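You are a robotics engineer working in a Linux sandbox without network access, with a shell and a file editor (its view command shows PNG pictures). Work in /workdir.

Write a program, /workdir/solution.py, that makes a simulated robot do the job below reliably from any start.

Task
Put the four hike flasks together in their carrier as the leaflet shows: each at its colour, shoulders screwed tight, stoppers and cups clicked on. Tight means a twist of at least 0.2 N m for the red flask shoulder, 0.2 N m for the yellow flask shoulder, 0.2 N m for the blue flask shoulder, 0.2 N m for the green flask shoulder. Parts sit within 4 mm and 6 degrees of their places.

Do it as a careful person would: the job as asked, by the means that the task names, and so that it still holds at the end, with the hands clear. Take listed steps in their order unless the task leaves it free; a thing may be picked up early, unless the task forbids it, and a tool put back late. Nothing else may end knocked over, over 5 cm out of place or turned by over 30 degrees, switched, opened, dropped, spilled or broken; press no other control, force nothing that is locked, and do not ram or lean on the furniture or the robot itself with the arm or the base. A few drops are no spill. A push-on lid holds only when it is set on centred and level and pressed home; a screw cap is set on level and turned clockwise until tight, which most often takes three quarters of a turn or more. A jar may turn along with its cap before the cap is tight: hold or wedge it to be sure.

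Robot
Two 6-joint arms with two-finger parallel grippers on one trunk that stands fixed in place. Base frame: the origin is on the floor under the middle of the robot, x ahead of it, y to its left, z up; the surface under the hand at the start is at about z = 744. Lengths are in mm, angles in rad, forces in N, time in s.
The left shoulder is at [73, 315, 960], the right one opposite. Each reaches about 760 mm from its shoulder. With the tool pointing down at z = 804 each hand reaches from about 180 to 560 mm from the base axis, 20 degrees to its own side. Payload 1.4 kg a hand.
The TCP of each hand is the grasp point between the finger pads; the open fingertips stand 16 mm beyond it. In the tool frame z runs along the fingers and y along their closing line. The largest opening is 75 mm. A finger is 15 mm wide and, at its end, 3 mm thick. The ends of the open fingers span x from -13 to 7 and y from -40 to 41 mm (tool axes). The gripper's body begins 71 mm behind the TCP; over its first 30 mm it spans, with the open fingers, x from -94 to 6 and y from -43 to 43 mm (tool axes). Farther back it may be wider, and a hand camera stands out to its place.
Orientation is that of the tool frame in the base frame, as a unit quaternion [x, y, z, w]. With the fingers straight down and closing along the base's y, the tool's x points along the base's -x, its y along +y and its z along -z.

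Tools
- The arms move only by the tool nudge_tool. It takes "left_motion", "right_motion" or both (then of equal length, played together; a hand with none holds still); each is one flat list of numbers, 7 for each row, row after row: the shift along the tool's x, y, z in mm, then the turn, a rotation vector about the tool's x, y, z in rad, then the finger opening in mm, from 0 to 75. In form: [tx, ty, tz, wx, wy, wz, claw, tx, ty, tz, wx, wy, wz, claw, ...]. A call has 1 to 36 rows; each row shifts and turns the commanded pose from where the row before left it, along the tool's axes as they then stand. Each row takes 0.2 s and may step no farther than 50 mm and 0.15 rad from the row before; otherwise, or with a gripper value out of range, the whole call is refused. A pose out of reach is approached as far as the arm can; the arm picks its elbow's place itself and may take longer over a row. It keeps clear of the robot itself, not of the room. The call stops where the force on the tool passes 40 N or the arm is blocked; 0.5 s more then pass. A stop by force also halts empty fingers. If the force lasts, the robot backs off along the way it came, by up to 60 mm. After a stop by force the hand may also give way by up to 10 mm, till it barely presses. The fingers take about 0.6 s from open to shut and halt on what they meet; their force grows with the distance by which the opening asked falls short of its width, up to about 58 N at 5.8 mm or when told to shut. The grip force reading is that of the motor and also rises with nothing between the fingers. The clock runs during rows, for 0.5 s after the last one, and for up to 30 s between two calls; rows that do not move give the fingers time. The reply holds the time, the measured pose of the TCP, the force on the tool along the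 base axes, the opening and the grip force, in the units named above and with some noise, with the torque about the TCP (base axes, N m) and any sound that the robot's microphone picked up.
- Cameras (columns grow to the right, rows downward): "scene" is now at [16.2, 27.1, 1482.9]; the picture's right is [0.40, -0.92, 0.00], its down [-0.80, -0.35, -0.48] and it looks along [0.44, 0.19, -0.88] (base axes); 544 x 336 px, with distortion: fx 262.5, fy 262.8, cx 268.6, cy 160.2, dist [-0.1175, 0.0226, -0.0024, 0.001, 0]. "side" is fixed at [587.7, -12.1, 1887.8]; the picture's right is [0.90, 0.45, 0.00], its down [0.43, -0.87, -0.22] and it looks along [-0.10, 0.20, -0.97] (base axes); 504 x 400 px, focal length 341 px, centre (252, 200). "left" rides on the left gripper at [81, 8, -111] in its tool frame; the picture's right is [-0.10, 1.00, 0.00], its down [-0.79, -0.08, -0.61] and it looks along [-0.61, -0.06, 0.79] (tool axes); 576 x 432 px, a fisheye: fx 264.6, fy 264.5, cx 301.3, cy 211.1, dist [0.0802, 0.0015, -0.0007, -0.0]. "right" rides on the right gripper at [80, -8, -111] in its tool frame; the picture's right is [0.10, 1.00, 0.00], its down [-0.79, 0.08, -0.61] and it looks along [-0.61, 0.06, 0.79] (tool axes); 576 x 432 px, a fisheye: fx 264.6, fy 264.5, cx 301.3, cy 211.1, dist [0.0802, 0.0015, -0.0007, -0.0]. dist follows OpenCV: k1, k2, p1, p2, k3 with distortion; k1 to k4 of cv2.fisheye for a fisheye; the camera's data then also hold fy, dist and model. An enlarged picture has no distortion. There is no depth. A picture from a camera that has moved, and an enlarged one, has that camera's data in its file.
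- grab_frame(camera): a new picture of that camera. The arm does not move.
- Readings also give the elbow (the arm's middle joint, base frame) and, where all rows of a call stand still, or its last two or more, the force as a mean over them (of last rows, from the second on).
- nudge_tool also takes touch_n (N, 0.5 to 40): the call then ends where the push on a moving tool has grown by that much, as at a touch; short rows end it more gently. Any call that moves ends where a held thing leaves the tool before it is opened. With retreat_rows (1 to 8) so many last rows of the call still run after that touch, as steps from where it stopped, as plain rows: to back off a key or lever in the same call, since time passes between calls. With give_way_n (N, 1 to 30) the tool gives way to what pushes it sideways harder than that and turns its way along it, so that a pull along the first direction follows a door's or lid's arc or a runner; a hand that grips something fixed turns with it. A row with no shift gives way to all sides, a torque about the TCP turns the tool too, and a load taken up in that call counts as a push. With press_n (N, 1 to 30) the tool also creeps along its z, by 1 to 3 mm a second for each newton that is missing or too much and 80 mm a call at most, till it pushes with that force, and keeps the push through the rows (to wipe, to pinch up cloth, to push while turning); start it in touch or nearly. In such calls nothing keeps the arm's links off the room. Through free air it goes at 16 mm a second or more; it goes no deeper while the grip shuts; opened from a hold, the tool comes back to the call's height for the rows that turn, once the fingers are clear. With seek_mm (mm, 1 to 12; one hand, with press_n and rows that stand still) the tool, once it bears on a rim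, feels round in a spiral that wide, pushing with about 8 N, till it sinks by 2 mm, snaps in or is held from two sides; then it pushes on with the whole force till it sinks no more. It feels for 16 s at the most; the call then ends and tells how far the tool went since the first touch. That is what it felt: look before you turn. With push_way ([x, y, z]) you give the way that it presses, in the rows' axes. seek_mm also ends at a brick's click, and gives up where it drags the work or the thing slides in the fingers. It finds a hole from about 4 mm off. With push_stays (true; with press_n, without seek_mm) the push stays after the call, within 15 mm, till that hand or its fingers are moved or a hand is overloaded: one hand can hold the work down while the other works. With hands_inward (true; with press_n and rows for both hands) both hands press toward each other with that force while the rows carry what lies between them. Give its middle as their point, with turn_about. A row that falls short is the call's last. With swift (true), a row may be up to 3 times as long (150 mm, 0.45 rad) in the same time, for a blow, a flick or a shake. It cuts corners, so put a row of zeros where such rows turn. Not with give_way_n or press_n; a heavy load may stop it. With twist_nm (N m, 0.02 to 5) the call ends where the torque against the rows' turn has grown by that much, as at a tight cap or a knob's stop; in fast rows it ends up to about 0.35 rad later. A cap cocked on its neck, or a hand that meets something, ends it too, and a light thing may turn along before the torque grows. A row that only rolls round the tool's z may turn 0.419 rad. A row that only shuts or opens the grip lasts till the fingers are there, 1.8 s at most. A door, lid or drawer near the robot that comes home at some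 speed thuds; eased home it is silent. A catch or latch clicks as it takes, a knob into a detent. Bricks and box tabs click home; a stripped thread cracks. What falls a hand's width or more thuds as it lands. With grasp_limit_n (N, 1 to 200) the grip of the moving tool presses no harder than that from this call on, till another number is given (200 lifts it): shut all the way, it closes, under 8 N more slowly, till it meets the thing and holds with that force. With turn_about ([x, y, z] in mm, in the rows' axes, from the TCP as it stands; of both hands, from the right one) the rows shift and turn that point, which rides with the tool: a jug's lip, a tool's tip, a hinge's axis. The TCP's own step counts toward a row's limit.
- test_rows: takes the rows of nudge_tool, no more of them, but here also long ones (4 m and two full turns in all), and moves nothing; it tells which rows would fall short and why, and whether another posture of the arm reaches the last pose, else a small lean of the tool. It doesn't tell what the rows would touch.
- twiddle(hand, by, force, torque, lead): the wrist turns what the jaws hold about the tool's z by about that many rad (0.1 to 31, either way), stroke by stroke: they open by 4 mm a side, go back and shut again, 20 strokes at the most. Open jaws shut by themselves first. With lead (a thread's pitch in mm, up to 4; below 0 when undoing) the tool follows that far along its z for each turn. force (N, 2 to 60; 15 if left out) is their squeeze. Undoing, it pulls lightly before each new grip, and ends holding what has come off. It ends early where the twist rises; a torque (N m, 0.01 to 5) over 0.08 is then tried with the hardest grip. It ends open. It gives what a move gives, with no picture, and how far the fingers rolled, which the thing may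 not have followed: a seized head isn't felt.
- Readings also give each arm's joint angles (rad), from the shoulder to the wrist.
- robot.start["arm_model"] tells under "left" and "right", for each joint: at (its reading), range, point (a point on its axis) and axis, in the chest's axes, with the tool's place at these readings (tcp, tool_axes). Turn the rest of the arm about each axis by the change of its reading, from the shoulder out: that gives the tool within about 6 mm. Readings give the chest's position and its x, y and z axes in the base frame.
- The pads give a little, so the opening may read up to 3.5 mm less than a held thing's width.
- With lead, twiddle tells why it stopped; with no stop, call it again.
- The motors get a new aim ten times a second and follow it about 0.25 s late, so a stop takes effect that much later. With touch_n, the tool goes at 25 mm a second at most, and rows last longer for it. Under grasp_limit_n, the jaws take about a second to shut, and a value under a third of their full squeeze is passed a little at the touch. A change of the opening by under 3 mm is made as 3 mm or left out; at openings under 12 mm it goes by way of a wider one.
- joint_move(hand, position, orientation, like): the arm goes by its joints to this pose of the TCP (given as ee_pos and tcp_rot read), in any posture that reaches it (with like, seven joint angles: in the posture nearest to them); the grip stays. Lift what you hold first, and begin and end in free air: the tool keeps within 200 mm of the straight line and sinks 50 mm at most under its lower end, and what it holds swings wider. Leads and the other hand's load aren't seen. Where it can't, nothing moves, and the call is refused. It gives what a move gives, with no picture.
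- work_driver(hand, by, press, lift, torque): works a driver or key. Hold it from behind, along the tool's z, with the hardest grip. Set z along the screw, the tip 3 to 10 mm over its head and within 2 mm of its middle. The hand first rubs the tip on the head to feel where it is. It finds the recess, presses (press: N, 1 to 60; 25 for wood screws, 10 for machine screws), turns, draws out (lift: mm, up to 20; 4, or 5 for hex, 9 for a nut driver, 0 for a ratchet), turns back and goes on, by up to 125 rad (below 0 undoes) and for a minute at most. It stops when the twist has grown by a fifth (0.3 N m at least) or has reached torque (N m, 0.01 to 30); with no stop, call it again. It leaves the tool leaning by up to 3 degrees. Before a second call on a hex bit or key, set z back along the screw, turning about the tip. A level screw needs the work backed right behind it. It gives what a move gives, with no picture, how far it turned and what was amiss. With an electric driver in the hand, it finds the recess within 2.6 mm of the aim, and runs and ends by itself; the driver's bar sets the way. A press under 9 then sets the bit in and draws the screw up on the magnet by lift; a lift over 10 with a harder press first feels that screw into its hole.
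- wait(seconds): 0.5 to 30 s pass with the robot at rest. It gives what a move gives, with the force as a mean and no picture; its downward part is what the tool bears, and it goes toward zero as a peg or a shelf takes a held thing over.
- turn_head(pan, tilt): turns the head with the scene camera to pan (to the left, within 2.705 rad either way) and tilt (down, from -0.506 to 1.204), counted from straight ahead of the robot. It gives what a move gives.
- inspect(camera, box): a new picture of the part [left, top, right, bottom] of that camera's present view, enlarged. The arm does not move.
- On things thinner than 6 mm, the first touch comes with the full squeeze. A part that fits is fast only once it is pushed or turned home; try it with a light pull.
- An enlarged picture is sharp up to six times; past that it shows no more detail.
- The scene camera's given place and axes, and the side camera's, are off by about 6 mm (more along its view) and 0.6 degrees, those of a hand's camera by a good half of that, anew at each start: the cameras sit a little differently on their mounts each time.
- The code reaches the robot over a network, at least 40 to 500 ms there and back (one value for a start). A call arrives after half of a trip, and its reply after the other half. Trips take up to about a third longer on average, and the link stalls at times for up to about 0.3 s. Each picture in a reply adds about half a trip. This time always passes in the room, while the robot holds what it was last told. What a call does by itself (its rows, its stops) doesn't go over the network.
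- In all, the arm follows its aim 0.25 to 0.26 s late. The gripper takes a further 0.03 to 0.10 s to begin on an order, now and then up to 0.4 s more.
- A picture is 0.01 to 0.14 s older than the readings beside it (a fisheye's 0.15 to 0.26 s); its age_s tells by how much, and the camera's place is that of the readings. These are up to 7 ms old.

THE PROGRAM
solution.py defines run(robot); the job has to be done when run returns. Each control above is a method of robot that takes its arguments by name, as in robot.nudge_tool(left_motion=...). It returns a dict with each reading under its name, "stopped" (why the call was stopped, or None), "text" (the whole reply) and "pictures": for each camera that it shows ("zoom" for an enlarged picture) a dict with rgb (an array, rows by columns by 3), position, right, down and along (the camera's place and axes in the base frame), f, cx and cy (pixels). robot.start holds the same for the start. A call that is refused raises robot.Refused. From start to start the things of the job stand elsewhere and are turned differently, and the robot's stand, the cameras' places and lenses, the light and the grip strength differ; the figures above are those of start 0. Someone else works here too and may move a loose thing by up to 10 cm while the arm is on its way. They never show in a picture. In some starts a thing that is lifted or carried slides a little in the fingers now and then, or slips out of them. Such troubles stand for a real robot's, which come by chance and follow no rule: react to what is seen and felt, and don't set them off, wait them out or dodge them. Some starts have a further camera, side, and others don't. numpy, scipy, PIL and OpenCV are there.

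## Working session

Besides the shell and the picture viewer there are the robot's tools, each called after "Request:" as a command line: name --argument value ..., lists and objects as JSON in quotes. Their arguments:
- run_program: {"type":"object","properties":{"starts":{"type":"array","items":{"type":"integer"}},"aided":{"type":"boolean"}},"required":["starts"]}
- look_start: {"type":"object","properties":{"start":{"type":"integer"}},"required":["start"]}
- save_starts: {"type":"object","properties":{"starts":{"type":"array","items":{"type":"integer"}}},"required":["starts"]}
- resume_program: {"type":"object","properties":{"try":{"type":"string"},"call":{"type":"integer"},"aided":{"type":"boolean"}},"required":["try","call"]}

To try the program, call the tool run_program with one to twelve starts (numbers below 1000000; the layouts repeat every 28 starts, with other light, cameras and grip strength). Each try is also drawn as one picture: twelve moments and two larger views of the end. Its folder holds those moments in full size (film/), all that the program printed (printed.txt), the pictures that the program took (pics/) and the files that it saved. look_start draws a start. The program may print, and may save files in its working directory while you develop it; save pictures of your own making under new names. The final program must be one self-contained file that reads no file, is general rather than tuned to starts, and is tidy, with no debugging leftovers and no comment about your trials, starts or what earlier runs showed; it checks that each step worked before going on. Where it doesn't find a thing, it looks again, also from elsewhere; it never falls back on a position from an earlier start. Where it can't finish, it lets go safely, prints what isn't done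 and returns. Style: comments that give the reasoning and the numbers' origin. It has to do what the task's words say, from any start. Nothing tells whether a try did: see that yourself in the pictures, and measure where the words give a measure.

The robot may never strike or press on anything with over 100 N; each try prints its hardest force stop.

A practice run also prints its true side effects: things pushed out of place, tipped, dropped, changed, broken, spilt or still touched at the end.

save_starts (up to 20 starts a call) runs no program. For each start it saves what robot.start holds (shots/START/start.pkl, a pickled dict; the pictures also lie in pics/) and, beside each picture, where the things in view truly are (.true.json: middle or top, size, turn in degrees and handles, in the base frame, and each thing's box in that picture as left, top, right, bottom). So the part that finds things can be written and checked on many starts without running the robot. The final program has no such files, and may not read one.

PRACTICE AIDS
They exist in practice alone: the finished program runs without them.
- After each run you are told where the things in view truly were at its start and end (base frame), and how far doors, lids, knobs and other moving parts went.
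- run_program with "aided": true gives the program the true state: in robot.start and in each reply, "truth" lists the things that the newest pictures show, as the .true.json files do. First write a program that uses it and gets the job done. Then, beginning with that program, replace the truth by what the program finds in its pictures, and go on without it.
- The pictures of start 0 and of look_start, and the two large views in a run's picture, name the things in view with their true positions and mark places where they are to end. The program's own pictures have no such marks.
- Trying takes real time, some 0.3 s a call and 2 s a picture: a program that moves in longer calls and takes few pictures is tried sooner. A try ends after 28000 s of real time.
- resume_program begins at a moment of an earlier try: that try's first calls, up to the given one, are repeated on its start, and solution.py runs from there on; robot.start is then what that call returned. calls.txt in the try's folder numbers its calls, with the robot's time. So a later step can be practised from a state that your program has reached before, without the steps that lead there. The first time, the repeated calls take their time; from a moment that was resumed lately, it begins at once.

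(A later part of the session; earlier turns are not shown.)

```bash
cd /workdir && cat src/a_geometry.py src/b_shapes.py src/c_vision.py
```

```text
"""Put four flasks together in their carrier: cases, liners, shoulders, stoppers, cups.

The head camera finds all parts by their outlines. The hand cameras then measure each part
and its seat from close by; one Kalman filter joins all these pictures and so also learns
how far the arms truly are from their readings. Lengths are in mm, angles in rad.
"""
import functools
import itertools
from collections import namedtuple

import cv2
import numpy as np
from scipy.spatial import ConvexHull
from scipy.spatial.transform import Rotation

# ---------------------------------------------------------------------------- geometry

UP = np.array([0.0, 0.0, 1.0])


def unit(v):
    v = np.asarray(v, float)
    return v / (np.linalg.norm(v, axis=-1, keepdims=True) + 1e-12)


def rotation(vector):
    return Rotation.from_rotvec(vector).as_matrix()


def rotation_vector(matrix):
    return Rotation.from_matrix(matrix).as_rotvec()


def about(axis, angle):
    """Rotation about the x (0), y (1) or z (2) axis."""
    i, j = (axis + 1) % 3, (axis + 2) % 3
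    matrix = np.eye(3)
    matrix[i, i] = matrix[j, j] = np.cos(angle)
    matrix[j, i] = np.sin(angle)
    matrix[i, j] = -matrix[j, i]
    return matrix


def frame(turn=np.eye(3), place=(0, 0, 0)):
    pose = np.eye(4)
    pose[:3, :3], pose[:3, 3] = turn, place
    return pose


def inverse(pose):
    return frame(pose[:3, :3].T, -pose[:3, :3].T @ pose[:3, 3])


def carry(pose, points):
    return np.asarray(points) @ pose[:3, :3].T + pose[:3, 3]


def shifted(pose, by):
    return frame(pose[:3, :3], pose[:3, 3] + by)


def twist(motion, pivot):
    """The transform that turns by motion[3:] about the pivot and shifts by motion[:3]."""
    turn = rotation(motion[3:])
    return frame(turn, pivot + motion[:3] - turn @ pivot)


def spun(pose, angle, pivot):
    """The pose, turned about the vertical through the pivot."""
    turn = about(2, angle)
    return frame(turn, pivot - turn @ pivot) @ pose


def twist_columns(axes, origins, pivot):
    """How turns about these axes shift and turn a body, taken at the pivot: 6 x n."""
    return np.vstack([np.cross(axes, pivot - origins).T, axes.T])


def bearing(vector):
    return np.arctan2(vector[1], vector[0])


# ---------------------------------------------------------------------------- kinematics

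# Link lengths and joint ranges, from the robot's arm model. Joint 1 turns the arm's plane,
# joints 2 to 4 bend in that plane, and joints 5 and 6 cross at the wrist.
ARM_BASE = {"left": np.array([60.0, 300.0, 960.0]), "right": np.array([60.0, -300.0, 960.0])}
SHOULDER_OUT, UPPER_ARM, WRIST_LINK = 20.0, 264.0, 74.0
FOREARM = np.array([-60.0, 0.0, 245.0])
WRIST_TO_TCP = np.array([44.0, 0.0, 166.3])
JOINT_MIN = np.array([-2.58, -1.535, 0.035, -1.535, -1.535, -2.059])
JOINT_MAX = np.array([2.58, 2.059, 3.054, 1.535, 1.535, 2.059])
STRAIGHT_ELBOW = np.arctan2(-FOREARM[0], FOREARM[2])


def tool_pose(place, heading, tilt):
    """Fingers closing level, and pointing down but for a tilt out toward the heading."""
    return frame(about(2, heading) @ about(1, np.pi - tilt), place)


def forward(side, q):
    """The tool's pose, and each joint's axis with a point on it."""
    plane = about(2, q[0])
    upper = plane @ about(1, q[1])
    fore = upper @ about(1, q[2])
    link = fore @ about(1, q[3])
    tool = link @ about(0, q[4]) @ about(2, q[5])
    shoulder = ARM_BASE[side] + SHOULDER_OUT * plane[:, 0]
    elbow = shoulder + UPPER_ARM * upper[:, 2]
    fourth = elbow + fore @ FOREARM
    wrist = fourth + WRIST_LINK * link[:, 2]
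    axes = np.array([UP, plane[:, 1], plane[:, 1], plane[:, 1], link[:, 0], tool[:, 2]])
    origins = np.array([ARM_BASE[side], shoulder, elbow, fourth, wrist, wrist])
    return frame(tool, wrist + tool @ WRIST_TO_TCP), axes, origins


def jacobian(side, q, pivot):
    _, axes, origins = forward(side, q)
    return twist_columns(axes, origins, pivot)


def backward(side, pose):
    """The joint angles for a tool pose, and the room that the elbow has left: below zero when
    it is nearly straight, as the tool can hardly be steered along the arm there."""
    wrist = carry(pose, -WRIST_TO_TCP) - ARM_BASE[side]
    first = bearing(wrist)
    m = about(2, -first) @ pose[:3, :3]
    pitch = (np.arctan2(m[0, 2], m[2, 2]) + np.pi / 2) % (2 * np.pi) - np.pi / 2
    out = np.hypot(wrist[0], wrist[1]) - SHOULDER_OUT - WRIST_LINK * np.sin(pitch)
    high = wrist[2] - WRIST_LINK * np.cos(pitch)
    fore = np.linalg.norm(FOREARM)
    cosine = (out ** 2 + high ** 2 - UPPER_ARM ** 2 - fore ** 2) / (2 * UPPER_ARM * fore)
    needed = np.arccos(np.clip(cosine, -1, 1))
    bend = max(needed, 0.1)
    second = np.arctan2(out, high) - np.arctan2(fore * np.sin(bend),
                                                UPPER_ARM + fore * np.cos(bend))
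    third = bend + STRAIGHT_ELBOW
    q = np.array([first, second, third, pitch - second - third,
                  -np.arcsin(np.clip(m[1, 2], -1, 1)), np.arctan2(m[1, 0], m[1, 1])])
    return q, (needed - 0.15) / 3


# ---------------------------------------------------------------------------- shapes

COLOURS = ("red", "yellow", "blue", "green")


def circle(radius, height, angles):
    """Points on a level circle about the z axis, and their tangents."""
    c, s = np.cos(angles), np.sin(angles)
    return np.c_[radius * c, radius * s, 0 * c + height], np.c_[-s, c, 0 * c]


class Turned:
    """A solid of revolution. Its profile of (radius, height) runs up the outside and back
    down the inside; marks are the profile's corners that show as edges from the front too,
    and top is how the middle of its top looks, where that tells it from other things."""

    def __init__(self, profile, marks, top=None):
        self.profile, self.marks, self.top = np.array(profile, float), marks, top
        self.radius, self.height = self.profile.max(axis=0)
        self.middle = UP * self.height / 2
        self.reach, self.width = np.hypot(self.radius, self.height / 2), self.radius
        self.along = unit(np.diff(self.profile, axis=0))
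        self.normal = np.c_[self.along[:, 1], -self.along[:, 0]]
        self.ways = circle(1.0, 0.0, np.linspace(-np.pi / 2, np.pi / 2, 9))[0][:, :2].T
        self.extents = (self.profile @ self.ways).max(axis=0)

    def distance(self, points):
        """How far points are from the shape's convex hull."""
        planar = np.stack([np.hypot(points[..., 0], points[..., 1]), points[..., 2]], axis=-1)
        return (planar @ self.ways - self.extents).max(axis=-1)

    def hides(self, points, eye):
        """Whether the sight line from each point to the eye crosses a cone of the profile."""
        length = np.linalg.norm(eye - points, axis=1)
        way = (eye - points) / length[:, None]
        start, step = self.profile[:-1], np.diff(self.profile, axis=0)
        rise = np.where(abs(step[:, 1:]) < 0.02, 0.02, step[:, 1:])
        slope = step[:, :1] / rise
        r0, r1 = start[:, :1] + slope * (points[:, 2] - start[:, 1:]), slope * way[:, 2]
        a = (way[:, :2] ** 2).sum(1) - r1 ** 2 + 1e-12
        b = (points[:, :2] * way[:, :2]).sum(1) - r0 * r1
        square = b * b - a * ((points[:, :2] ** 2).sum(1) - r0 ** 2)
        hidden = np.zeros(len(points), bool)
        for sign in (-1, 1):
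            t = (sign * np.sqrt(np.maximum(square, 0)) - b) / a
            share = (points[:, 2] + t * way[:, 2] - start[:, 1:]) / rise
            hidden |= ((square > 0) & (t > 0.7) & (t < length) & (abs(share - 0.5) <= 0.5)).any(0)
        return hidden

    def contour(self, eye, step):
        """Points and tangents of the silhouette and the marks, about a step apart."""
        away, toward = np.hypot(eye[0], eye[1]) + 1e-6, bearing(eye)
        pieces = []
        for i, (corner, along, normal) in enumerate(zip(self.profile, self.along, self.normal)):
            side = self.profile[i + 1] - corner
            count = int(round(np.linalg.norm(side) / step))
            if normal[0] > 0.05 and count:
                cosine = (corner[0] - normal[1] * (eye[2] - corner[1]) / normal[0]) / away
                line = corner + np.outer((np.arange(count) + 0.5) / count, side)
                for sign in (-1, 1) if abs(cosine) < 1 else ():
                    plane = np.array([about(2, toward + sign * np.arccos(cosine))[:, 0], UP])
                    pieces.append((line @ plane, np.tile(along @ plane, (count, 1))))
            if i and corner[0] > 0:
                angles = np.arange(0, 2 * np.pi, step / corner[0])
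                before, after = [n[0] * (away * np.cos(angles) - corner[0])
                                 + n[1] * (eye[2] - corner[1]) > 0
                                 for n in self.normal[i - 1:i + 1]]
                convex = self.normal[i - 1] @ along < 0
                shows = ((before != after) & convex) | (before & after & (i in self.marks))
                pieces.append(circle(*corner, angles[shows] + toward))
        return [np.vstack(part) for part in zip(*pieces)]

    def patches(self, eye, colour):
        """Points of the outside that face the eye, under the colour that they should show."""
        heights = np.linspace(0.1, 0.95, 6) * self.height
        top = self.profile[:, 1].argmax()
        radii = np.interp(heights, self.profile[2:top + 1, 1], self.profile[2:top + 1, 0])
        angles = bearing(eye) + np.linspace(-1.0, 1.0, 5)
        found = {colour: np.vstack([circle(r - 2, z, angles)[0] for r, z in zip(radii, heights)])}
        if self.top and eye[2] - self.height > 0.2 * np.hypot(eye[0], eye[1]):
            found[self.top] = circle(7, self.height, np.arange(6.0))[0]
        return found


class Faceted:
    """A convex solid with lines on it that show as edges, and coloured patches."""

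    def __init__(self, corners, lines=(), patches=None):
        self.corners = np.array(corners, float)
        self.planes = np.unique(ConvexHull(self.corners).equations.round(6), axis=0)
        self.middle = self.corners.mean(axis=0)
        self.reach = self.width = np.linalg.norm(self.corners - self.middle, axis=1).max()
        self.lines, self.coloured = [np.array(line, float) for line in lines], patches or {}

    def distance(self, points):
        """How far points are outside the farthest face: their distance, or a bit less."""
        return (points @ self.planes[:, :3].T + self.planes[:, 3]).max(axis=-1)

    def hides(self, points, eye):
        out = points @ self.planes[:, :3].T + self.planes[:, 3] + 0.3
        rate = (eye - points) @ self.planes[:, :3].T + 1e-9
        enters = np.where(rate < 0, -out / rate, 0).max(axis=1)
        return enters < np.where(rate > 0, -out / rate, 1).min(axis=1)

    def contour(self, eye, step):
        points, tangents = [], []
        for line in self.lines:
            sides = np.diff(line, axis=0)
            run = np.r_[0, np.cumsum(np.linalg.norm(sides, axis=1))]
            at = np.arange(min(step, run[-1]) / 2, run[-1], step)
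            which = np.searchsorted(run, at) - 1
            tangents.append(unit(sides[which]))
            points.append(line[which] + (at - run[which])[:, None] * tangents[-1])
        return np.vstack(points), np.vstack(tangents)

    def patches(self, eye, colour):
        return self.coloured


def box(*spans):
    return list(itertools.product(*spans))


# All sizes below were measured on enlarged pictures of the parts and of the gripper.
WELLS = {colour: np.array([-120.0 + 80 * i, 10.0, 7.0]) for i, colour in enumerate(COLOURS)}


class Carrier(Faceted):
    """The wooden block: four wells of radius 30.5 with a 2 mm chamfer, a label before each."""

    def __init__(self):
        def loop(xs, first, second):
            return [(xs[i], *(first, second)[j])
                    for i, j in ((0, 0), (1, 0), (1, 1), (0, 1), (0, 0))]
        lines, labels = [loop((-165, 165), (-54, 40), (54, 40))], {}
        for colour, (x, _, _) in WELLS.items():
            lines.append(loop((x - 28, x + 28), (-49.5, 40.3), (-28.5, 40.3)))
            lines.append(loop((x - 28, x + 28), (-54.3, 10), (-54.3, 30)))
            labels[colour] = np.array(box(x + np.linspace(-24, 24, 5), (-46.5, -31.5), [40.3]))
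        # The solid ends below the chamfers, so that it does not hide their lower edges.
        super().__init__(box((-165, 165), (-54, 54), (0, 38)), lines, labels)

    def contour(self, eye, step):
        pieces = [super().contour(eye, 1.5 * step)]
        out, tangents = circle(1.0, 0.0, np.arange(0, 2 * np.pi, step / 32.5))
        for x, y, _ in WELLS.values():
            rim = np.array([x, y, 40]) + 32.5 * out
            faces_eye = ((eye - rim) * (UP - out)).sum(axis=1) > 0
            pieces.append((rim - 2 * faces_eye[:, None] * (out + UP), tangents))
        return [np.vstack(part) for part in zip(*pieces)]


def leaflet_board():
    """The leaning board, with its foot along y: its edges and the rules of its 4 x 2 panels."""
    lean = about(1, 0.54)
    lines = [[(0, -212, z), (0, 212, z)] for z in (0, 139, 271.5, 302)]
    lines += [[(0, y, 8), (0, y, 271)] for y in (-212, -101.5, 0, 101.5, 212)]
    corners = box((0, 4), (-212, 212), (0, 302))
    return Faceted(np.array(corners) @ lean.T, np.array(lines, float) @ lean.T)


def finger(sign):
    """A finger in tool axes, with its pad in the plane y = 0."""
    corners = ((7, 17, 4.5), (-8, 17, 4.5), (-66, -42, 22), (10, -62, 30))
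    return Faceted([(x, sign * y, z) for x, z, thick in corners for y in (-1, thick)])


def gripper():
    """The gripper's body. Its lines are the open fingers as their own camera sees them."""
    edge = np.array([(-31.2, 37.5, -22), (-15, 37.5, 4), (4.6, 37.5, 16), (4.6, 40.8, 16),
                     (6, 43.2, -2), (7, 43.8, -12), (7, 55.3, -40)])
    return Faceted(box((-94, 12), (-48, 48), (-190, -58)), [edge, edge * (1, -1, 1)])


SHAPES = {
    "case": Turned([(0, 0), (27.3, 0), (29.55, 2.4), (29.5, 22), (29.9, 27), (29.9, 88),
                    (29.6, 93), (29.65, 112.8), (26.55, 112.8), (26.4, 124.9), (24.5, 125.3),
                    (24.5, 3), (0, 3)], marks=[10]),
    "liner": Turned([(0, 0), (20, 0), (22.2, 1.4), (23.1, 4), (23.15, 117.6), (16, 128.8),
                     (15.9, 145.4), (12.1, 145.6), (12.1, 3), (0, 3)], marks=[7], top="dark"),
    "shoulder": Turned([(26.8, 14), (26.8, 0), (29.9, 0), (29.85, 16.7), (26.3, 16.7),
                        (26.4, 26.5), (20.3, 39.6), (16.9, 40.1), (16.9, 33), (26.8, 14)],
                       marks=[1, 7]),
    "stopper": Turned([(0, 0), (9.5, 0), (11.7, 4), (12.1, 7), (12.1, 11), (11.7, 14.3),
                       (15.9, 14.3), (15.9, 29.5), (15.3, 30.2), (0, 30.2)],
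                      marks=[3, 4, 8], top="white"),
    "cup": Turned([(25.5, 44), (27, 0), (29.75, 0), (29.7, 9), (28.3, 43.8), (25.8, 47),
                   (0, 47)], marks=[1]),
    "carrier": Carrier(),
    "leaflet": leaflet_board(),
    "gripper": gripper(),
}
FINGERS = {sign: finger(sign) for sign in (-1, 1)}
PLATE = Faceted(box((-80, 160), (-430, 430), (700, 863)))  # the arms are mounted on it


# ---------------------------------------------------------------------------- pictures

DIRECTIONS = 12   # edge directions that are told apart in a search
HALF_EDGE = 0.03  # the contrast per pixel that counts as half an edge (an 8 % step)
HUES = {"red": (357, 15), "yellow": (49, 16), "blue": (219, 20), "green": (133, 32)}  # degrees


def sample(image, pixels):
    pixels = pixels.astype(np.float32)
    return cv2.remap(image, pixels[..., 0], pixels[..., 1], cv2.INTER_LINEAR)


def contrast(slopes, light):
    """Slopes of brightness and of two colour differences, relative to the light that is there:
    so an edge is as strong in shade as in sun. The 14 keeps the grain of dark parts down."""
    return slopes / (light + 14) @ np.float32([[1 / 3] * 3, [0.6, -0.6, 0], [0.3, 0.3, -0.6]]).T


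def stitch(tiles):
    """One picture from enlargements of one camera; they differ only in scale and centre."""
    f = np.median([tile["f"] for tile in tiles])
    ends = np.array([(np.array([(0, 0), tile["rgb"].shape[1::-1]]) - (tile["cx"], tile["cy"]))
                     * f / tile["f"] for tile in tiles])
    low = ends.min(axis=(0, 1))
    width, height = (ends.max(axis=(0, 1)) - low).astype(int)
    rgb = np.zeros((height, width, 3), np.uint8)
    for tile, (start, _) in zip(tiles, ends):
        scale = f / tile["f"]
        warp = np.c_[scale * np.eye(2), start - low + (scale - 1) / 2]
        cv2.warpAffine(tile["rgb"], warp, (width, height), rgb, cv2.INTER_CUBIC,
                       cv2.BORDER_TRANSPARENT)
    return dict(tiles[0], rgb=rgb, f=f, cx=-low[0], cy=-low[1])


class Picture:
    """A picture with its lens, and the edges in it."""

    def __init__(self, data):
        self.data, self.rgb, self.f = data, data["rgb"], data["f"]
        self.size = np.array(self.rgb.shape[1::-1])
        axes = np.column_stack([data["right"], data["down"], data["along"]])
        self.pose_read = frame(Rotation.from_matrix(axes).as_matrix(), data["position"])
        self.smooth = cv2.GaussianBlur(self.rgb.astype(np.float32), (0, 0), 0.9)
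        self.slopes = [cv2.Scharr(self.smooth, -1, dx, 1 - dx) / 32 for dx in (1, 0)]
        self.maps = {}

    def pixels(self, points):
        """Where points in camera axes lie in the array."""
        x, y, z = np.moveaxis(points, -1, 0)
        k = self.data.get("dist", np.zeros(5))
        if self.data.get("model") == "fisheye":
            out = np.hypot(x, y) + 1e-9
            angle = np.arctan2(out, z)
            gain = angle * np.polyval([*k[3::-1], 1], angle ** 2) / out
            u, v = x * gain, y * gain
        else:
            u, v = x / np.maximum(z, 1), y / np.maximum(z, 1)
        return np.stack([self.f * u + self.data["cx"],
                         self.data.get("fy", self.f) * v + self.data["cy"]], axis=-1) - 0.5

    def inside(self, pixels, margin=3):
        inside = ((pixels > margin) & (pixels < self.size - 1 - margin)).all(axis=-1)
        if self.data.get("model") == "fisheye":  # its corners are black, from 1.23 f outward
            out = np.linalg.norm(pixels - (self.data["cx"], self.data["cy"]), axis=-1)
            inside &= out < 1.23 * self.f - margin
        return inside

    def look_up(self, maps, layer, pixels):
        """The maps' values at the nearest pixels, from 0 to 1; outside the picture 0.2."""
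        u, v = np.moveaxis((pixels + 0.5).astype(np.int32), -1, 0)
        inside = (u >= 0) & (u < self.size[0]) & (v >= 0) & (v < self.size[1])
        return np.where(inside, maps[layer, v * inside, u * inside], 51) / np.float32(255)

    def edge_maps(self, slack):
        """For each direction, how clear an edge there is within slack pixels of each pixel."""
        if "ridges" not in self.maps:
            gx, gy = [contrast(slope, self.smooth) for slope in self.slopes]
            xx, xy, yy = [cv2.blur(np.einsum("ijk,ijk->ij", a, b), (3, 3))
                          for a, b in ((gx, gx), (gx, gy), (gy, gy))]
            edge, angle = np.sqrt(np.hypot(xx - yy, 2 * xy)), np.arctan2(2 * xy, xx - yy) / 2
            # Only an edge's crest counts, or strong edges would match from far off.
            here = np.dstack(np.meshgrid(*map(np.arange, self.size.astype(np.float32))))
            across = np.dstack([np.cos(angle), np.sin(angle)])
            crest = edge >= np.maximum(sample(edge, here + across), sample(edge, here - across))
            edge = 255 * crest * edge ** 2 / (edge ** 2 + (0.6 * HALF_EDGE) ** 2)
            layer = angle * (DIRECTIONS / np.pi)
            self.maps["ridges"] = [
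                (edge * np.clip(1.7 - abs((layer - k + 6) % DIRECTIONS - 6), 0, 1)).astype(np.uint8)
                for k in range(DIRECTIONS)]
        if slack not in self.maps:
            disc = cv2.getStructuringElement(cv2.MORPH_ELLIPSE, (2 * slack + 1,) * 2)
            self.maps[slack] = np.array([cv2.blur(cv2.dilate(ridges, disc), (slack | 1,) * 2)
                                         for ridges in self.maps["ridges"]])
        return self.maps[slack]

    def colour_map(self, colour):
        """How well each pixel shows the colour."""
        if "hsv" not in self.maps:
            # Most of any view is the grey table, so its median is the colour of the light.
            lit = self.smooth[::4, ::4].reshape(-1, 3)
            lit = lit[lit.sum(axis=1) > 150]
            cast = np.median(lit / lit.mean(axis=1)[:, None], axis=0) if len(lit) else 1
            self.maps["hsv"] = cv2.cvtColor((self.smooth + 3) / cast, cv2.COLOR_RGB2HSV)
        if colour not in self.maps:
            hue, saturation, value = cv2.split(self.maps["hsv"])
            match = 1 - np.clip((saturation - 0.18) / 0.13, 0, 1)
            if colour in HUES:
                middle, spread = HUES[colour]
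                off = abs((hue - middle + 180) % 360 - 180) / spread
                match = (1 - match) * np.clip(3 - 2 * off, 0, 1)
            elif colour != "grey":
                light = value / cv2.blur(value, (int(0.12 * self.f),) * 2)
                match = (match * np.clip((light - 0.9) / 0.12, 0, 1) if colour == "white"
                         else np.clip((1 - light) / 0.25, 0, 1))
            self.maps[colour] = (255 * match).astype(np.uint8)[None]
        return self.maps[colour]

    def edges_across(self, pixels, normals, reach):
        """The edges on a short line across each outline point: offsets and strengths."""
        steps = np.arange(-reach - 1, reach + 2)
        tangents = normals[:, ::-1] * (-1, 1)
        line = pixels[:, None] + steps[:, None] * normals[:, None]
        slopes = np.array([np.mean([sample(slope, line + side * tangents[:, None])
                                    for side in (-1.5, 0, 1.5)], axis=0) for slope in self.slopes])
        across, along = [np.einsum("dpsc,pd->psc", slopes, way) for way in (normals, tangents)]
        # The plain slope tells where an edge is; its contrast would peak on the dark side.
        slope = np.linalg.norm(across, axis=2)
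        before, here, after = slope[:, :-2], slope[:, 1:-1], slope[:, 2:]
        peak = (here > before) & (here >= after)
        across, along = np.linalg.norm(contrast([across, along], sample(self.smooth, line)), axis=3)
        edge = np.maximum(across - 2 * along - 0.003, 0)[:, 1:-1] * peak
        vertex = 0.5 * (after - before) / np.maximum(2 * here - after - before, 1e-6)
        return steps[1:-1] + vertex * peak, edge / (edge + HALF_EDGE)


class Outline:
    """What a shape should look like in a picture, and how that changes as the shape moves."""

    def __init__(self, picture, camera, shape, pose, blockers=(), spacing=5):
        self.picture, self.to_camera, self.eye = picture, inverse(camera), camera[:3, 3]
        self.shape, self.pose, self.pivot = shape, pose, carry(pose, shape.middle)
        self.blockers = [b for b in blockers if self.may_hide(*b)]
        self.scale = picture.f / np.linalg.norm(self.eye - self.pivot)  # pixels per mm
        own_eye = carry(inverse(pose), self.eye)
        step = np.clip(spacing / self.scale, shape.reach / 30, shape.reach / 5)
        points, tangents = shape.contour(own_eye, step)
        free = ~shape.hides(points, own_eye)
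        points, tangents = carry(pose, points[free]), tangents[free] @ pose[:3, :3].T
        shown = self.shown(points)
        self.share = shown.mean() if len(shown) else 0.0
        self.points = points[shown]
        self.pixels, self.motion = self.place(self.points)
        along = unit(np.einsum("pdk,pk->pd", self.motion[..., :3], tangents[shown]))
        self.normals = along[:, ::-1] * (1, -1)

    def may_hide(self, shape, pose):
        sight, other = self.pivot - self.eye, carry(pose, shape.middle) - self.eye
        nearest = sight * np.clip(other @ sight / (sight @ sight), 0, 1)
        return np.linalg.norm(other - nearest) < shape.reach + self.shape.reach

    def project(self, points):
        return self.picture.pixels(carry(self.to_camera, points))

    def shown(self, points):
        shown = self.picture.inside(self.project(points))
        for shape, pose in self.blockers if shown.any() else ():
            # Parts in a stack are equally wide, and must not hide each other's sides.
            back = np.diag([1 + 0.6 / shape.width] * 2 + [1, 1]) @ inverse(pose)
            shown &= ~shape.hides(carry(back, points), carry(back, self.eye))
        return shown

    def place(self, points):
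        """The points' pixels, and their change with a shift and turn of the shape: n x 2 x 6."""
        pixels = self.project(points)
        shift = np.stack([self.project(points + 0.1 * e) - pixels for e in np.eye(3)], -1) * 10
        return pixels, np.dstack([shift, np.cross((points - self.pivot)[:, None], shift)])

    def edge_scores(self, motions, slack):
        """The mean edge strength along the outline after each of these small motions."""
        layer = np.round(bearing(self.normals.T) / np.pi * DIRECTIONS).astype(int) % DIRECTIONS
        pixels = self.pixels + np.moveaxis(self.motion @ motions.T, 2, 0)
        return self.picture.look_up(self.picture.edge_maps(slack), layer, pixels).mean(axis=1)

    def colour_scores(self, motions, colour):
        """The share of the shape that shows the right colour after each of these motions."""
        patches = self.shape.patches(carry(inverse(self.pose), self.eye), colour)
        scores = []
        for name, points in patches.items():
            points = carry(self.pose, points)
            pixels, motion = self.place(points[self.shown(points)])
            if len(pixels) > 2:
                pixels = pixels + np.moveaxis(motion @ motions.T, 2, 0)
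                scores.append(self.picture.look_up(self.picture.colour_map(name), 0, pixels).mean(1))
        return np.mean(scores, axis=0) if scores else np.full(len(motions), 0.5 if patches else 1)
```

```bash
cd /workdir && cat src/d_world.py src/e_arm.py
```

```text
# ---------------------------------------------------------------------------- what is where

# Standard deviations of a pose: three shifts and three turns in its parent's axes.
FIXED = np.zeros(6)
HEAD_MOUNT = np.array([6, 6, 10, 0.012, 0.012, 0.012])      # as the robot's data sheet says
HAND_MOUNT = np.array([4, 4, 4, 0.008, 0.008, 0.008])
# How far each joint truly is from its reading: by an offset that stays all through a job,
# and by a play that changes with posture and load. Measured with the hand cameras.
JOINT_OFFSETS = np.array([0.012, 0.012, 0.035, 0.035, 0.03, 0.035])
JOINT_PLAY = np.array([0.002, 0.002, 0.003, 0.004, 0.004, 0.005])


class Body:
    """Something with a pose on a parent body. Six entries of the filter's state correct it."""

    def __init__(self, world, entries=6):
        self.world, self.entries = world, world.new_entries(entries)
        self.parent, self.local, self.pivot = None, np.eye(4), np.zeros(3)

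    def attach(self, parent, pose, doubt, middle=np.zeros(3)):
        """Put the body at this pose of the base frame, to ride on the parent from now on."""
        self.parent = parent
        self.local = inverse(parent.pose()) @ pose if parent else pose
        self.pivot = carry(self.local, middle)
        self.world.reset(self.entries, doubt)

    def doubt(self, more):
        self.world.covariance[self.entries, self.entries] += np.square(more)

    def pose(self):
        own = twist(self.world.state[self.entries], self.pivot) @ self.local
        return self.parent.pose() @ own if self.parent else own

    def columns(self, pivot):
        """How the body shifts and turns with each entry of the state."""
        columns = np.zeros((6, len(self.world.state)))
        above = np.eye(4)
        if self.parent:
            columns, above = self.parent.columns(pivot), self.parent.pose()
        centre = carry(above, self.pivot + self.world.state[self.entries[:3]])
        columns[:3, self.entries[:3]] = above[:3, :3]
        columns[:, self.entries[3:]] = twist_columns(above[:3, :3].T, centre, pivot)
        return columns


class Thing(Body):
    """A part, the carrier or the leaflet. It has no parent while its place is unknown."""

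    def __init__(self, world, kind, colour=None):
        super().__init__(world)
        self.kind, self.colour, self.shape = kind, colour, SHAPES[kind]

    def __str__(self):
        return f"{self.colour} {self.kind}" if self.colour in COLOURS else self.kind

    def put(self, parent, pose, doubt):
        self.attach(parent, pose, doubt, self.shape.middle)

    def middle(self):
        return carry(self.pose(), self.shape.middle)

    def distance(self, points):
        return self.shape.distance(carry(inverse(self.pose()), points))


class Hand(Body):
    """Where a tool truly is: at the joint readings plus each joint's offset and play, and
    shifted as a whole."""

    def __init__(self, world, side):
        super().__init__(world, 15)
        self.side, self.camera = side, Body(world)
        self.q, self.width = np.zeros(6), 75.0
        self.snags = []  # the poses at which the arm has got stuck
        self.gripper = Thing(world, "gripper")
        self.gripper.put(self, self.pose(), FIXED)
        # In the middle of the work space the readings are right but for some millimetres,
        # so there the shift makes up for what the offsets do.
        root = np.diag([*JOINT_OFFSETS, *JOINT_PLAY, 5, 5, 5])
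        middle = np.array([0, 0.3, 1.6, 1.2, 0, 0])
        root[12:, :6] = -jacobian(side, middle, forward(side, middle)[0][:3, 3])[:3] * JOINT_OFFSETS
        world.covariance[np.ix_(self.entries, self.entries)] = root @ root.T

    def read(self, q, width):
        """Take new readings. The farther the arm has gone, the less is left of its old play."""
        keep = np.exp(-abs(q - self.q).sum() / 0.3)
        play, covariance = self.entries[6:12], self.world.covariance
        self.world.state[play] *= keep
        covariance[play] *= keep
        covariance[:, play] *= keep
        covariance[play, play] += (1 - keep ** 2) * JOINT_PLAY ** 2
        self.q, self.width = q, width

    def error(self):
        return self.world.state[self.entries[:12]].reshape(2, 6).sum(axis=0)

    def shift(self):
        return self.world.state[self.entries[12:]]

    def pose(self):
        return self.pose_at(self.q)

    def pose_at(self, q):
        return shifted(forward(self.side, q + self.error())[0], self.shift())

    def joints_for(self, pose):
        """The readings at which the tool is truly at this pose, and their room to the limits."""
        q, room = backward(self.side, shifted(pose, -self.shift()))
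        q = q - self.error()
        return q, min(room, (q - JOINT_MIN).min(), (JOINT_MAX - q).min())

    def columns(self, pivot):
        columns = np.zeros((6, len(self.world.state)))
        joints = jacobian(self.side, self.q + self.error(), pivot - self.shift())
        columns[:, self.entries] = np.hstack([joints, joints, np.eye(6, 3)])
        return columns

    def solids(self):
        pose = self.pose()
        fingers = [(shape, pose @ frame(place=(0, sign * self.width / 2, 0)))
                   for sign, shape in FINGERS.items()]
        return fingers + [(self.gripper.shape, pose)]


class World:
    """A Kalman filter over the poses of all things and the errors of arms and cameras."""

    def __init__(self):
        self.state, self.covariance = np.zeros(0), np.zeros((0, 0))
        self.random = np.random.default_rng(0)
        self.table, self.head = Body(self), Body(self)
        self.table.attach(None, frame(place=742 * UP), [0, 0, 8, 0, 0, 0])
        self.hands = {side: Hand(self, side) for side in ARM_BASE}
        self.carrier, self.leaflet = Thing(self, "carrier"), Thing(self, "leaflet")
        self.parts = [Thing(self, kind, "grey" if kind in ("liner", "stopper") else colour)
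                      for kind in ("case", "liner", "shoulder", "stopper", "cup")
                      for colour in COLOURS]

    def new_entries(self, count):
        self.state = np.pad(self.state, (0, count))
        self.covariance = np.pad(self.covariance, (0, count))
        return np.arange(len(self.state) - count, len(self.state))

    def reset(self, entries, doubt):
        self.state[entries] = self.covariance[entries] = self.covariance[:, entries] = 0
        self.covariance[entries, entries] = np.square(doubt)

    def known(self):
        return [thing for thing in (self.carrier, self.leaflet, *self.parts) if thing.parent]

    def blockers(self, but):
        """All that may stand in a camera's way, as shapes with their poses."""
        found = [(thing.shape, thing.pose()) for thing in self.known() if thing is not but]
        found += [solid for hand in self.hands.values() if hand.gripper is not but
                  for solid in hand.solids()]
        return found + [(PLATE, np.eye(4))]

    def match(self, picture, camera, thing, roam=True):
        return Match(picture, camera, thing, self.blockers(thing), roam)

    def room(self, points, but=None):
        """How far each point is from the nearest known thing."""
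        distances = [thing.distance(points) for thing in self.known() if thing is not but]
        return np.min(distances + [np.full(points.shape[:-1], np.inf)], axis=0)

    def scan(self, picture, camera, thing, stances, cells):
        """Poses on the table at which the picture looks most like the thing, best first.

        The outline is worked out once for each cell of the table and slid about in it."""
        blockers, eye, shape = self.blockers(thing), camera.pose(), thing.shape
        places = np.c_[cells, np.full(len(cells), self.table.pose()[2, 3])]
        found = []
        for place, seen in zip(places, carry(inverse(eye), places + shape.middle)):
            if seen[2] < 30 or not picture.inside(picture.pixels(seen), -20):
                continue
            count = int(np.clip(CELL * picture.f / np.linalg.norm(seen) / 2.5, 8, 40))
            slides = ((np.arange(count) + 0.5) / count - 0.5) * CELL
            motions = np.array(box(slides, slides, *[[0]] * 4))
            for stance in stances:
                outline = Outline(picture, eye, shape, shifted(stance, place), blockers, 7)
                if outline.share < 0.4:
                    continue
                colour = outline.colour_scores(motions, thing.colour)
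                likely, colour = motions[colour > 0.35], colour[colour > 0.35]
                if len(likely):
                    scores = outline.edge_scores(likely, 2) * np.minimum(colour / 0.8, 1)
                    found.append((scores.max() * outline.share ** 0.3,
                                  shifted(outline.pose, likely[scores.argmax(), :3])))
        return [pose for score, pose in sorted(found, key=lambda f: -f[0])[:60] if score > 0.2]

    def search(self, picture, camera, things, stances, cells):
        """Find these like things in the picture, among the cells of the table."""
        poses = self.scan(picture, camera, things[0], stances, cells)
        for thing in things:
            def trial(pose):
                thing.put(self.table, pose, [50, 50, 0, 0, 0, 0.3])
                return self.match(picture, camera, thing, roam=False)
            free = [pose for pose in poses if self.room(carry(pose, thing.shape.middle), thing) > 9]
            match = trial(max(free[:8], key=lambda pose: trial(pose).rank)) if free else None
            if match and match.good:
                match.accept()
            else:
                thing.parent = None


CELL = 50.0
WORK_MIDDLE = np.array([525.0, 225.0])


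def cells_around(place, radius):
    """Points that cover the work area within this radius of a place."""
    cells = np.array(box(np.arange(150, 901, CELL), np.arange(-450, 901, CELL)))
    return cells[np.linalg.norm(cells - place[:2], axis=1) < radius + CELL * 0.7]


class Match:
    """A thing's outline fitted to a picture: an iterated update of the filter, which takes
    effect only when it is accepted. With roam, the thing may be anywhere within its doubt."""

    def __init__(self, picture, camera, thing, blockers, roam):
        self.picture, self.camera, self.thing, self.blockers = picture, camera, thing, blockers
        self.world = thing.world
        self.before = self.state = self.world.state
        self.flaw = np.zeros(6)  # the part of the thing's motion that is put down to errors
        self.score = self.rank = 0.0
        self.good = False
        self.visible = self.redraw()
        plain = self.outline.share > 0.7 and self.outline.scale * thing.shape.width > 9
        if self.visible and (not roam or self.capture()):
            self.fit()
        self.gone = plain and self.score < 0.3  # it should be in plain sight, and is not
        self.world.state = self.before

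    def relative(self, thing, pivot):
        return thing.columns(pivot) - self.camera.columns(pivot)

    def redraw(self):
        """Draw the outline at the present guess. False if too little of it is in sight."""
        self.world.state, thing = self.state, self.thing
        pose = twist(self.flaw, thing.middle()) @ thing.pose()
        outline = Outline(self.picture, self.camera.pose(), thing.shape, pose, self.blockers)
        # Blur and lens shift an edge by some 0.4 px, the shapes are off by some 0.15 mm.
        # That also errs the thing's size, and so its distance, and its turn.
        error = np.hypot(0.4 / outline.scale, 0.15)
        depth = np.r_[outline.pivot - outline.eye, 0, 0, 0] * error / thing.shape.width
        turn = 2 * error / thing.shape.reach
        self.noise = np.diag([error ** 2] * 3 + [turn ** 2] * 3) + np.outer(depth, depth)
        columns = self.relative(thing, outline.pivot)
        self.outline, self.gain = outline, self.world.covariance @ columns.T
        self.spread = columns @ self.gain + self.noise
        self.moved = columns @ (self.state - self.before) + self.flaw
        return outline.share > 0.25 and len(outline.pixels) >= 12

    def move_to(self, motion):
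        weights = np.linalg.solve(self.spread, motion)
        self.state, self.flaw = self.before + self.gain @ weights, self.noise @ weights
        return self.redraw()

    def capture(self):
        """Get near the right edges: try many likely poses, then more around the best ones."""
        values, vectors = np.linalg.eigh(self.spread - self.noise)
        root = vectors * np.sqrt(np.maximum(values, 0))
        blur = np.sqrt(np.mean(np.sum((self.outline.motion @ root) ** 2, axis=(1, 2))) / 2)
        width, best, random = 1.5, np.zeros((1, 6)), self.world.random
        while blur * width > 0.7:
            tries = best[random.integers(len(best), size=3000)]
            tries = np.vstack([best, tries + width * random.normal(size=tries.shape)])
            motions, slack = tries @ root.T - self.moved, 5 if blur * width > 15 else 2
            scores = (self.outline.edge_scores(motions, slack)
                      + 0.3 * self.outline.colour_scores(motions, self.thing.colour))
            if self.thing is self.world.carrier and blur * width > 6 * self.outline.scale:
                scores += 3 * self.company_scores(motions, slack)
            best = tries[np.argsort(0.002 * (tries ** 2).sum(axis=1) - scores)[:20]]
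            if not self.move_to(root @ best[0]):
                return False
            width /= 2.5
        return True

    def company_scores(self, motions, slack):
        """While the camera's own pose is in doubt, all other things in view help to find it."""
        scores = [np.zeros(len(motions))]
        for other in self.world.known():
            outline = Outline(self.picture, self.camera.pose(), other.shape, other.pose(), (), 8)
            if outline.share > 0.5:
                along = self.relative(other, outline.pivot) @ self.gain @ np.linalg.inv(self.spread)
                scores.append(outline.edge_scores(motions @ along.T, slack))
        return np.mean(scores, axis=0)

    def fit(self):
        """Draw each outline point to the likeliest edge across it, in ever narrower bands."""
        for reach in (4, 3, 2, 2):
            outline = self.outline
            grain = max(1.0, 0.35 * outline.scale)  # in a close view, 0.35 mm count as a pixel
            offsets, strengths = self.picture.edges_across(outline.pixels, outline.normals,
                                                           int(reach * grain) + 2)
            rows = np.einsum("pd,pdk->pk", outline.normals, outline.motion)
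            step, each = np.zeros(6), np.arange(len(rows))
            for narrow in (0.6, 0.5, 0.4):
                miss = offsets - (rows @ step)[:, None]
                likely = strengths ** 2 * np.exp(-0.5 * (miss / (narrow * reach * grain)) ** 2)
                chosen = each, likely.argmax(axis=1)
                trust = likely[chosen] / (likely[chosen] + 0.08)
                # Neighbouring points share their errors, so they count as 60 at the most.
                weighted = rows.T * trust * min(1, 60 / len(rows)) / (0.2 * reach * grain) ** 2
                self.information = weighted @ rows
                pull = weighted @ offsets[chosen] + self.information @ self.moved
                step = self.spread @ self.blend() @ pull - self.moved
            if not self.move_to(self.moved + step):
                return
        support = np.mean((abs(miss[chosen]) < 1.2 * grain) & (trust > 0.2))
        tint = self.outline.colour_scores(np.zeros((1, 6)), self.thing.colour)[0]
        self.surprise = np.sqrt(self.moved @ np.linalg.solve(self.spread, self.moved))
        self.score = support * min(tint / 0.7, 1)
        self.rank = support * tint * self.outline.share ** 0.5  # to choose between places
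        self.good = self.score > 0.5 and self.surprise < 6

    def blend(self):
        return np.linalg.inv(np.eye(6) + self.information @ self.spread)

    def accept(self):
        less = self.gain @ self.blend() @ self.information @ self.gain.T
        self.world.state = self.state
        self.world.covariance = self.world.covariance - (less + less.T) / 2


# ---------------------------------------------------------------------------- moving an arm

# Measured on the arms: each joint is a spring toward its aim, and dry friction leaves it short
# of that aim by an angle that hardly depends on anything but the way it came.
STIFFNESS = np.array([80, 80, 80, 10, 10, 10]) * 1e3   # N mm per rad
FRICTION = np.array([5.3, 17, 19, 18, 11.5, 11.3]) * 1e-3
SHAKE = FRICTION * (1, 1, -1, 1, 1, 1)  # with these signs all joints slide, but the TCP hardly moves
ROW_SHIFT, ROW_TURN, ROWS_PER_CALL = 47.0, 0.14, 36     # just within what nudge_tool takes
OPEN = 75.0
PAD = np.array([-1.0, 0.0, 9.0])  # where parts are held: at any tilt the fingers end 8 mm lower


class Mishap(Exception):
    """A step did not work out. It can be tried again after a new look."""


def step_between(pose, goal):
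    """The shift and turn from one pose to another, in the axes of the first."""
    step = inverse(pose) @ goal
    return np.r_[step[:3, 3], rotation_vector(step[:3, :3])]


def in_rows(step):
    return max(np.linalg.norm(step[:3]) / ROW_SHIFT, np.linalg.norm(step[3:]) / ROW_TURN)


class Arm:
    """Steers one arm by its joints, making up for their friction and softness."""

    def __init__(self, rig, hand):
        self.rig, self.hand, self.side = rig, hand, hand.side
        self.aim, self.opening, self.parked = None, OPEN, False
        self.sag = np.zeros(6)  # how far the joints hang from their aim, friction apart

    def stuck(self, reason):
        self.aim, self.sag = None, np.zeros(6)
        self.hand.snags.append(self.hand.pose())
        return Mishap(f"the {self.side} arm {reason}")

    def anchor(self):
        """Rows count from the robot's aim, which it does not tell: so give it a known one."""
        self.aim = np.clip(self.hand.q + self.sag, JOINT_MIN, JOINT_MAX)
        pose = forward(self.side, self.aim)[0]
        self.rig.call("joint_move", hand=self.side, position=pose[:3, 3].tolist(),
                      orientation=Rotation.from_matrix(pose[:3, :3]).as_quat().tolist())

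    def play(self, aims, **options):
        """Send the joints through these aims, a row for each unless that is too far."""
        if self.aim is None:
            self.anchor()
        rows, waiting = [], list(np.clip(aims, JOINT_MIN, JOINT_MAX))
        while waiting:
            step = step_between(forward(self.side, self.aim)[0], forward(self.side, waiting[0])[0])
            if in_rows(step) > 1:
                waiting.insert(0, self.aim + (waiting[0] - self.aim) / np.ceil(in_rows(step)))
            else:
                rows.append([*step, self.opening])
                self.aim = waiting.pop(0)
        for first in range(0, len(rows), ROWS_PER_CALL):
            options[self.side + "_motion"] = np.ravel(rows[first:first + ROWS_PER_CALL]).tolist()
            reply = self.rig.call("nudge_tool", **options)
            if reply["stopped"]:
                raise self.stuck(reply["stopped"])
            if "would meet" in reply["text"]:
                raise self.stuck("would meet the robot")

    def timed(self, path, speed):
        """Rows along a path of joint angles, easing in and out. Speed is a share of the most."""
        poses = [forward(self.side, q)[0] for q in path]
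        run = np.cumsum([0] + [in_rows(step_between(*pair)) + 1e-9
                               for pair in zip(poses, poses[1:])])
        count = int(run[-1] * np.pi / 2 / speed) + 2
        at = run[-1] * (1 - np.cos(np.linspace(0, np.pi, count + 1))) / 2
        return np.array([np.interp(at, run, angles) for angles in np.transpose(path)]).T

    def joints_for(self, pose):
        q, room = self.hand.joints_for(pose)
        if room < -0.03:
            raise Mishap(f"the {self.side} arm does not reach {pose[:3, 3].round()}")
        return q

    def lead(self, q, force):
        """How far the aim must lead the joints for the pads to push straight down."""
        truly = q + self.hand.error()
        pads = carry(forward(self.side, truly)[0], PAD)
        return self.sag - force * jacobian(self.side, truly, pads)[2] / STIFFNESS

    def follow(self, path, speed=0.9, force=0):
        """Move along the path, aiming ahead of each joint by its friction."""
        rows = self.timed([self.hand.q, *path], speed)
        ways = np.clip(np.diff(rows, axis=0) / 2e-4, -1, 1)
        aims = [q + self.lead(q, force) + way * FRICTION for q, way in zip(rows[1:], ways)]
        self.play(aims if force else aims + aims[-1:] * 2)

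    def line(self, goal, speed=0.3):
        start = self.hand.pose()
        step = step_between(start, goal)
        self.follow([self.joints_for(start @ frame(rotation(part[3:]), part[:3]))
                     for part in np.linspace(step / 6, step, 6)], speed)

    def shake(self, goal, rows=0, strength=1.9):
        """Shift the aim to the goal in so many rows while shaking the joints loose. The shaking
        then dies away, which leaves them where springs and load balance, as if without friction."""
        start = self.hand.q + self.sag if self.aim is None else self.aim
        aims = [*np.linspace(start, goal, rows + 1)[1:], *[goal] * 12]
        sizes = [strength] * rows + list(np.linspace(strength, 0.6, 12))
        self.play([aim + size * SHAKE * (-1) ** ((i - rows) // 2 % 2)
                   for i, (aim, size) in enumerate(zip(aims, sizes))] + [goal] * 2)

    def settle(self, pose, sideways, height):
        """Come to rest at the pose, within these tolerances if that can be done."""
        q = self.joints_for(pose)
        for share in (0.9, 0.7, 0.5, 0.5, 0.5, 0.5):
            self.shake(q + self.sag)
            self.sag = np.clip(self.sag + share * (q - self.hand.q), -2 * FRICTION, 2 * FRICTION)
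            if self.is_at(pose, sideways, height):
                return
        if not self.is_at(pose, sideways + 2.5, height + 2.5):
            raise self.stuck(f"does not get to {pose[:3, 3].round()}")

    def is_at(self, pose, sideways, height):
        miss = pose[:3, 3] - self.hand.pose()[:3, 3]
        return np.linalg.norm(miss[:2]) < sideways and abs(miss[2]) < height

    def push(self, force, strength=1.0):
        """Push straight down from where the hand is."""
        self.shake(self.hand.q + self.lead(self.hand.q, force), 2, strength)

    def relax(self):
        """Take all push and twist off, so that the hand does not jump when it lets go."""
        rest = self.hand.q + self.sag
        self.play(np.linspace(rest if self.aim is None else self.aim, rest, 4)[[1, 2, 3, 3]])

    def fingers(self, opening):
        self.opening = opening
        self.play([self.hand.q + self.sag if self.aim is None else self.aim] * 4)

    def back_out(self):
        """Open a little and draw straight up; by plain rows if the arm cannot be steered here."""
        self.opening = min(self.hand.width + 20, OPEN) if self.opening == 0 else self.opening
        try:
            self.fingers(self.opening)
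            self.line(shifted(self.hand.pose(), 40 * UP))
        except Mishap:
            rows = [[*rise * self.hand.pose()[2, :3], 0, 0, 0, self.opening]
                    for rise in [0] * 4 + [8] * 5]
            self.aim = None
            self.rig.call("nudge_tool", **{self.side + "_motion": np.ravel(rows).tolist()})


class Rig:
    """The robot, with the world kept up to date on all that it reads."""

    def __init__(self, robot):
        self.robot, self.world, self.heard = robot, World(), ""
        self.arms = [Arm(self, self.world.hands[side]) for side in ("right", "left")]
        self.take(robot.start)

    def take(self, reply):
        self.reply = reply
        for side, hand in self.world.hands.items():
            turn = Rotation.from_quat(reply[side + "_tcp_rot"]).as_matrix()
            # The pose is read more finely than the joint angles, so they are taken from it.
            hand.read(backward(side, frame(turn, reply[side + "_ee_pos"]))[0],
                      reply[side + "_width"])

    def call(self, control, **arguments):
        try:
            reply = getattr(self.robot, control)(**arguments)
        except self.robot.Refused as refusal:
            for arm in self.arms:
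                arm.aim = None
            raise Mishap(f"the robot refused {control}: {refusal}") from refusal
        self.heard += "".join(line for line in reply["text"].splitlines() if "heard" in line)
        if "left_ee_pos" in reply:
            self.take(reply)
        return reply

    def go(self, arm, goal):
        path = Room(arm.hand, max(arm.opening, arm.hand.width)).route(arm.hand.q, goal)
        arm.aim, arm.parked = None, False  # over many rows the aim drifts, so anchor it anew
        arm.follow(path)
        if not arm.is_at(arm.hand.pose_at(goal), 20, 30):
            raise arm.stuck("fell short of its goal")

    def park(self, arm):
        if not arm.parked:
            self.go(arm, PARKED[arm.side])
            arm.parked = True

    def travel(self, arm, pose):
        """Bring a hand to a pose in free air. The other arm makes way first."""
        for other in self.arms:
            if other is not arm:
                self.park(other)
        self.go(arm, arm.joints_for(pose))
```

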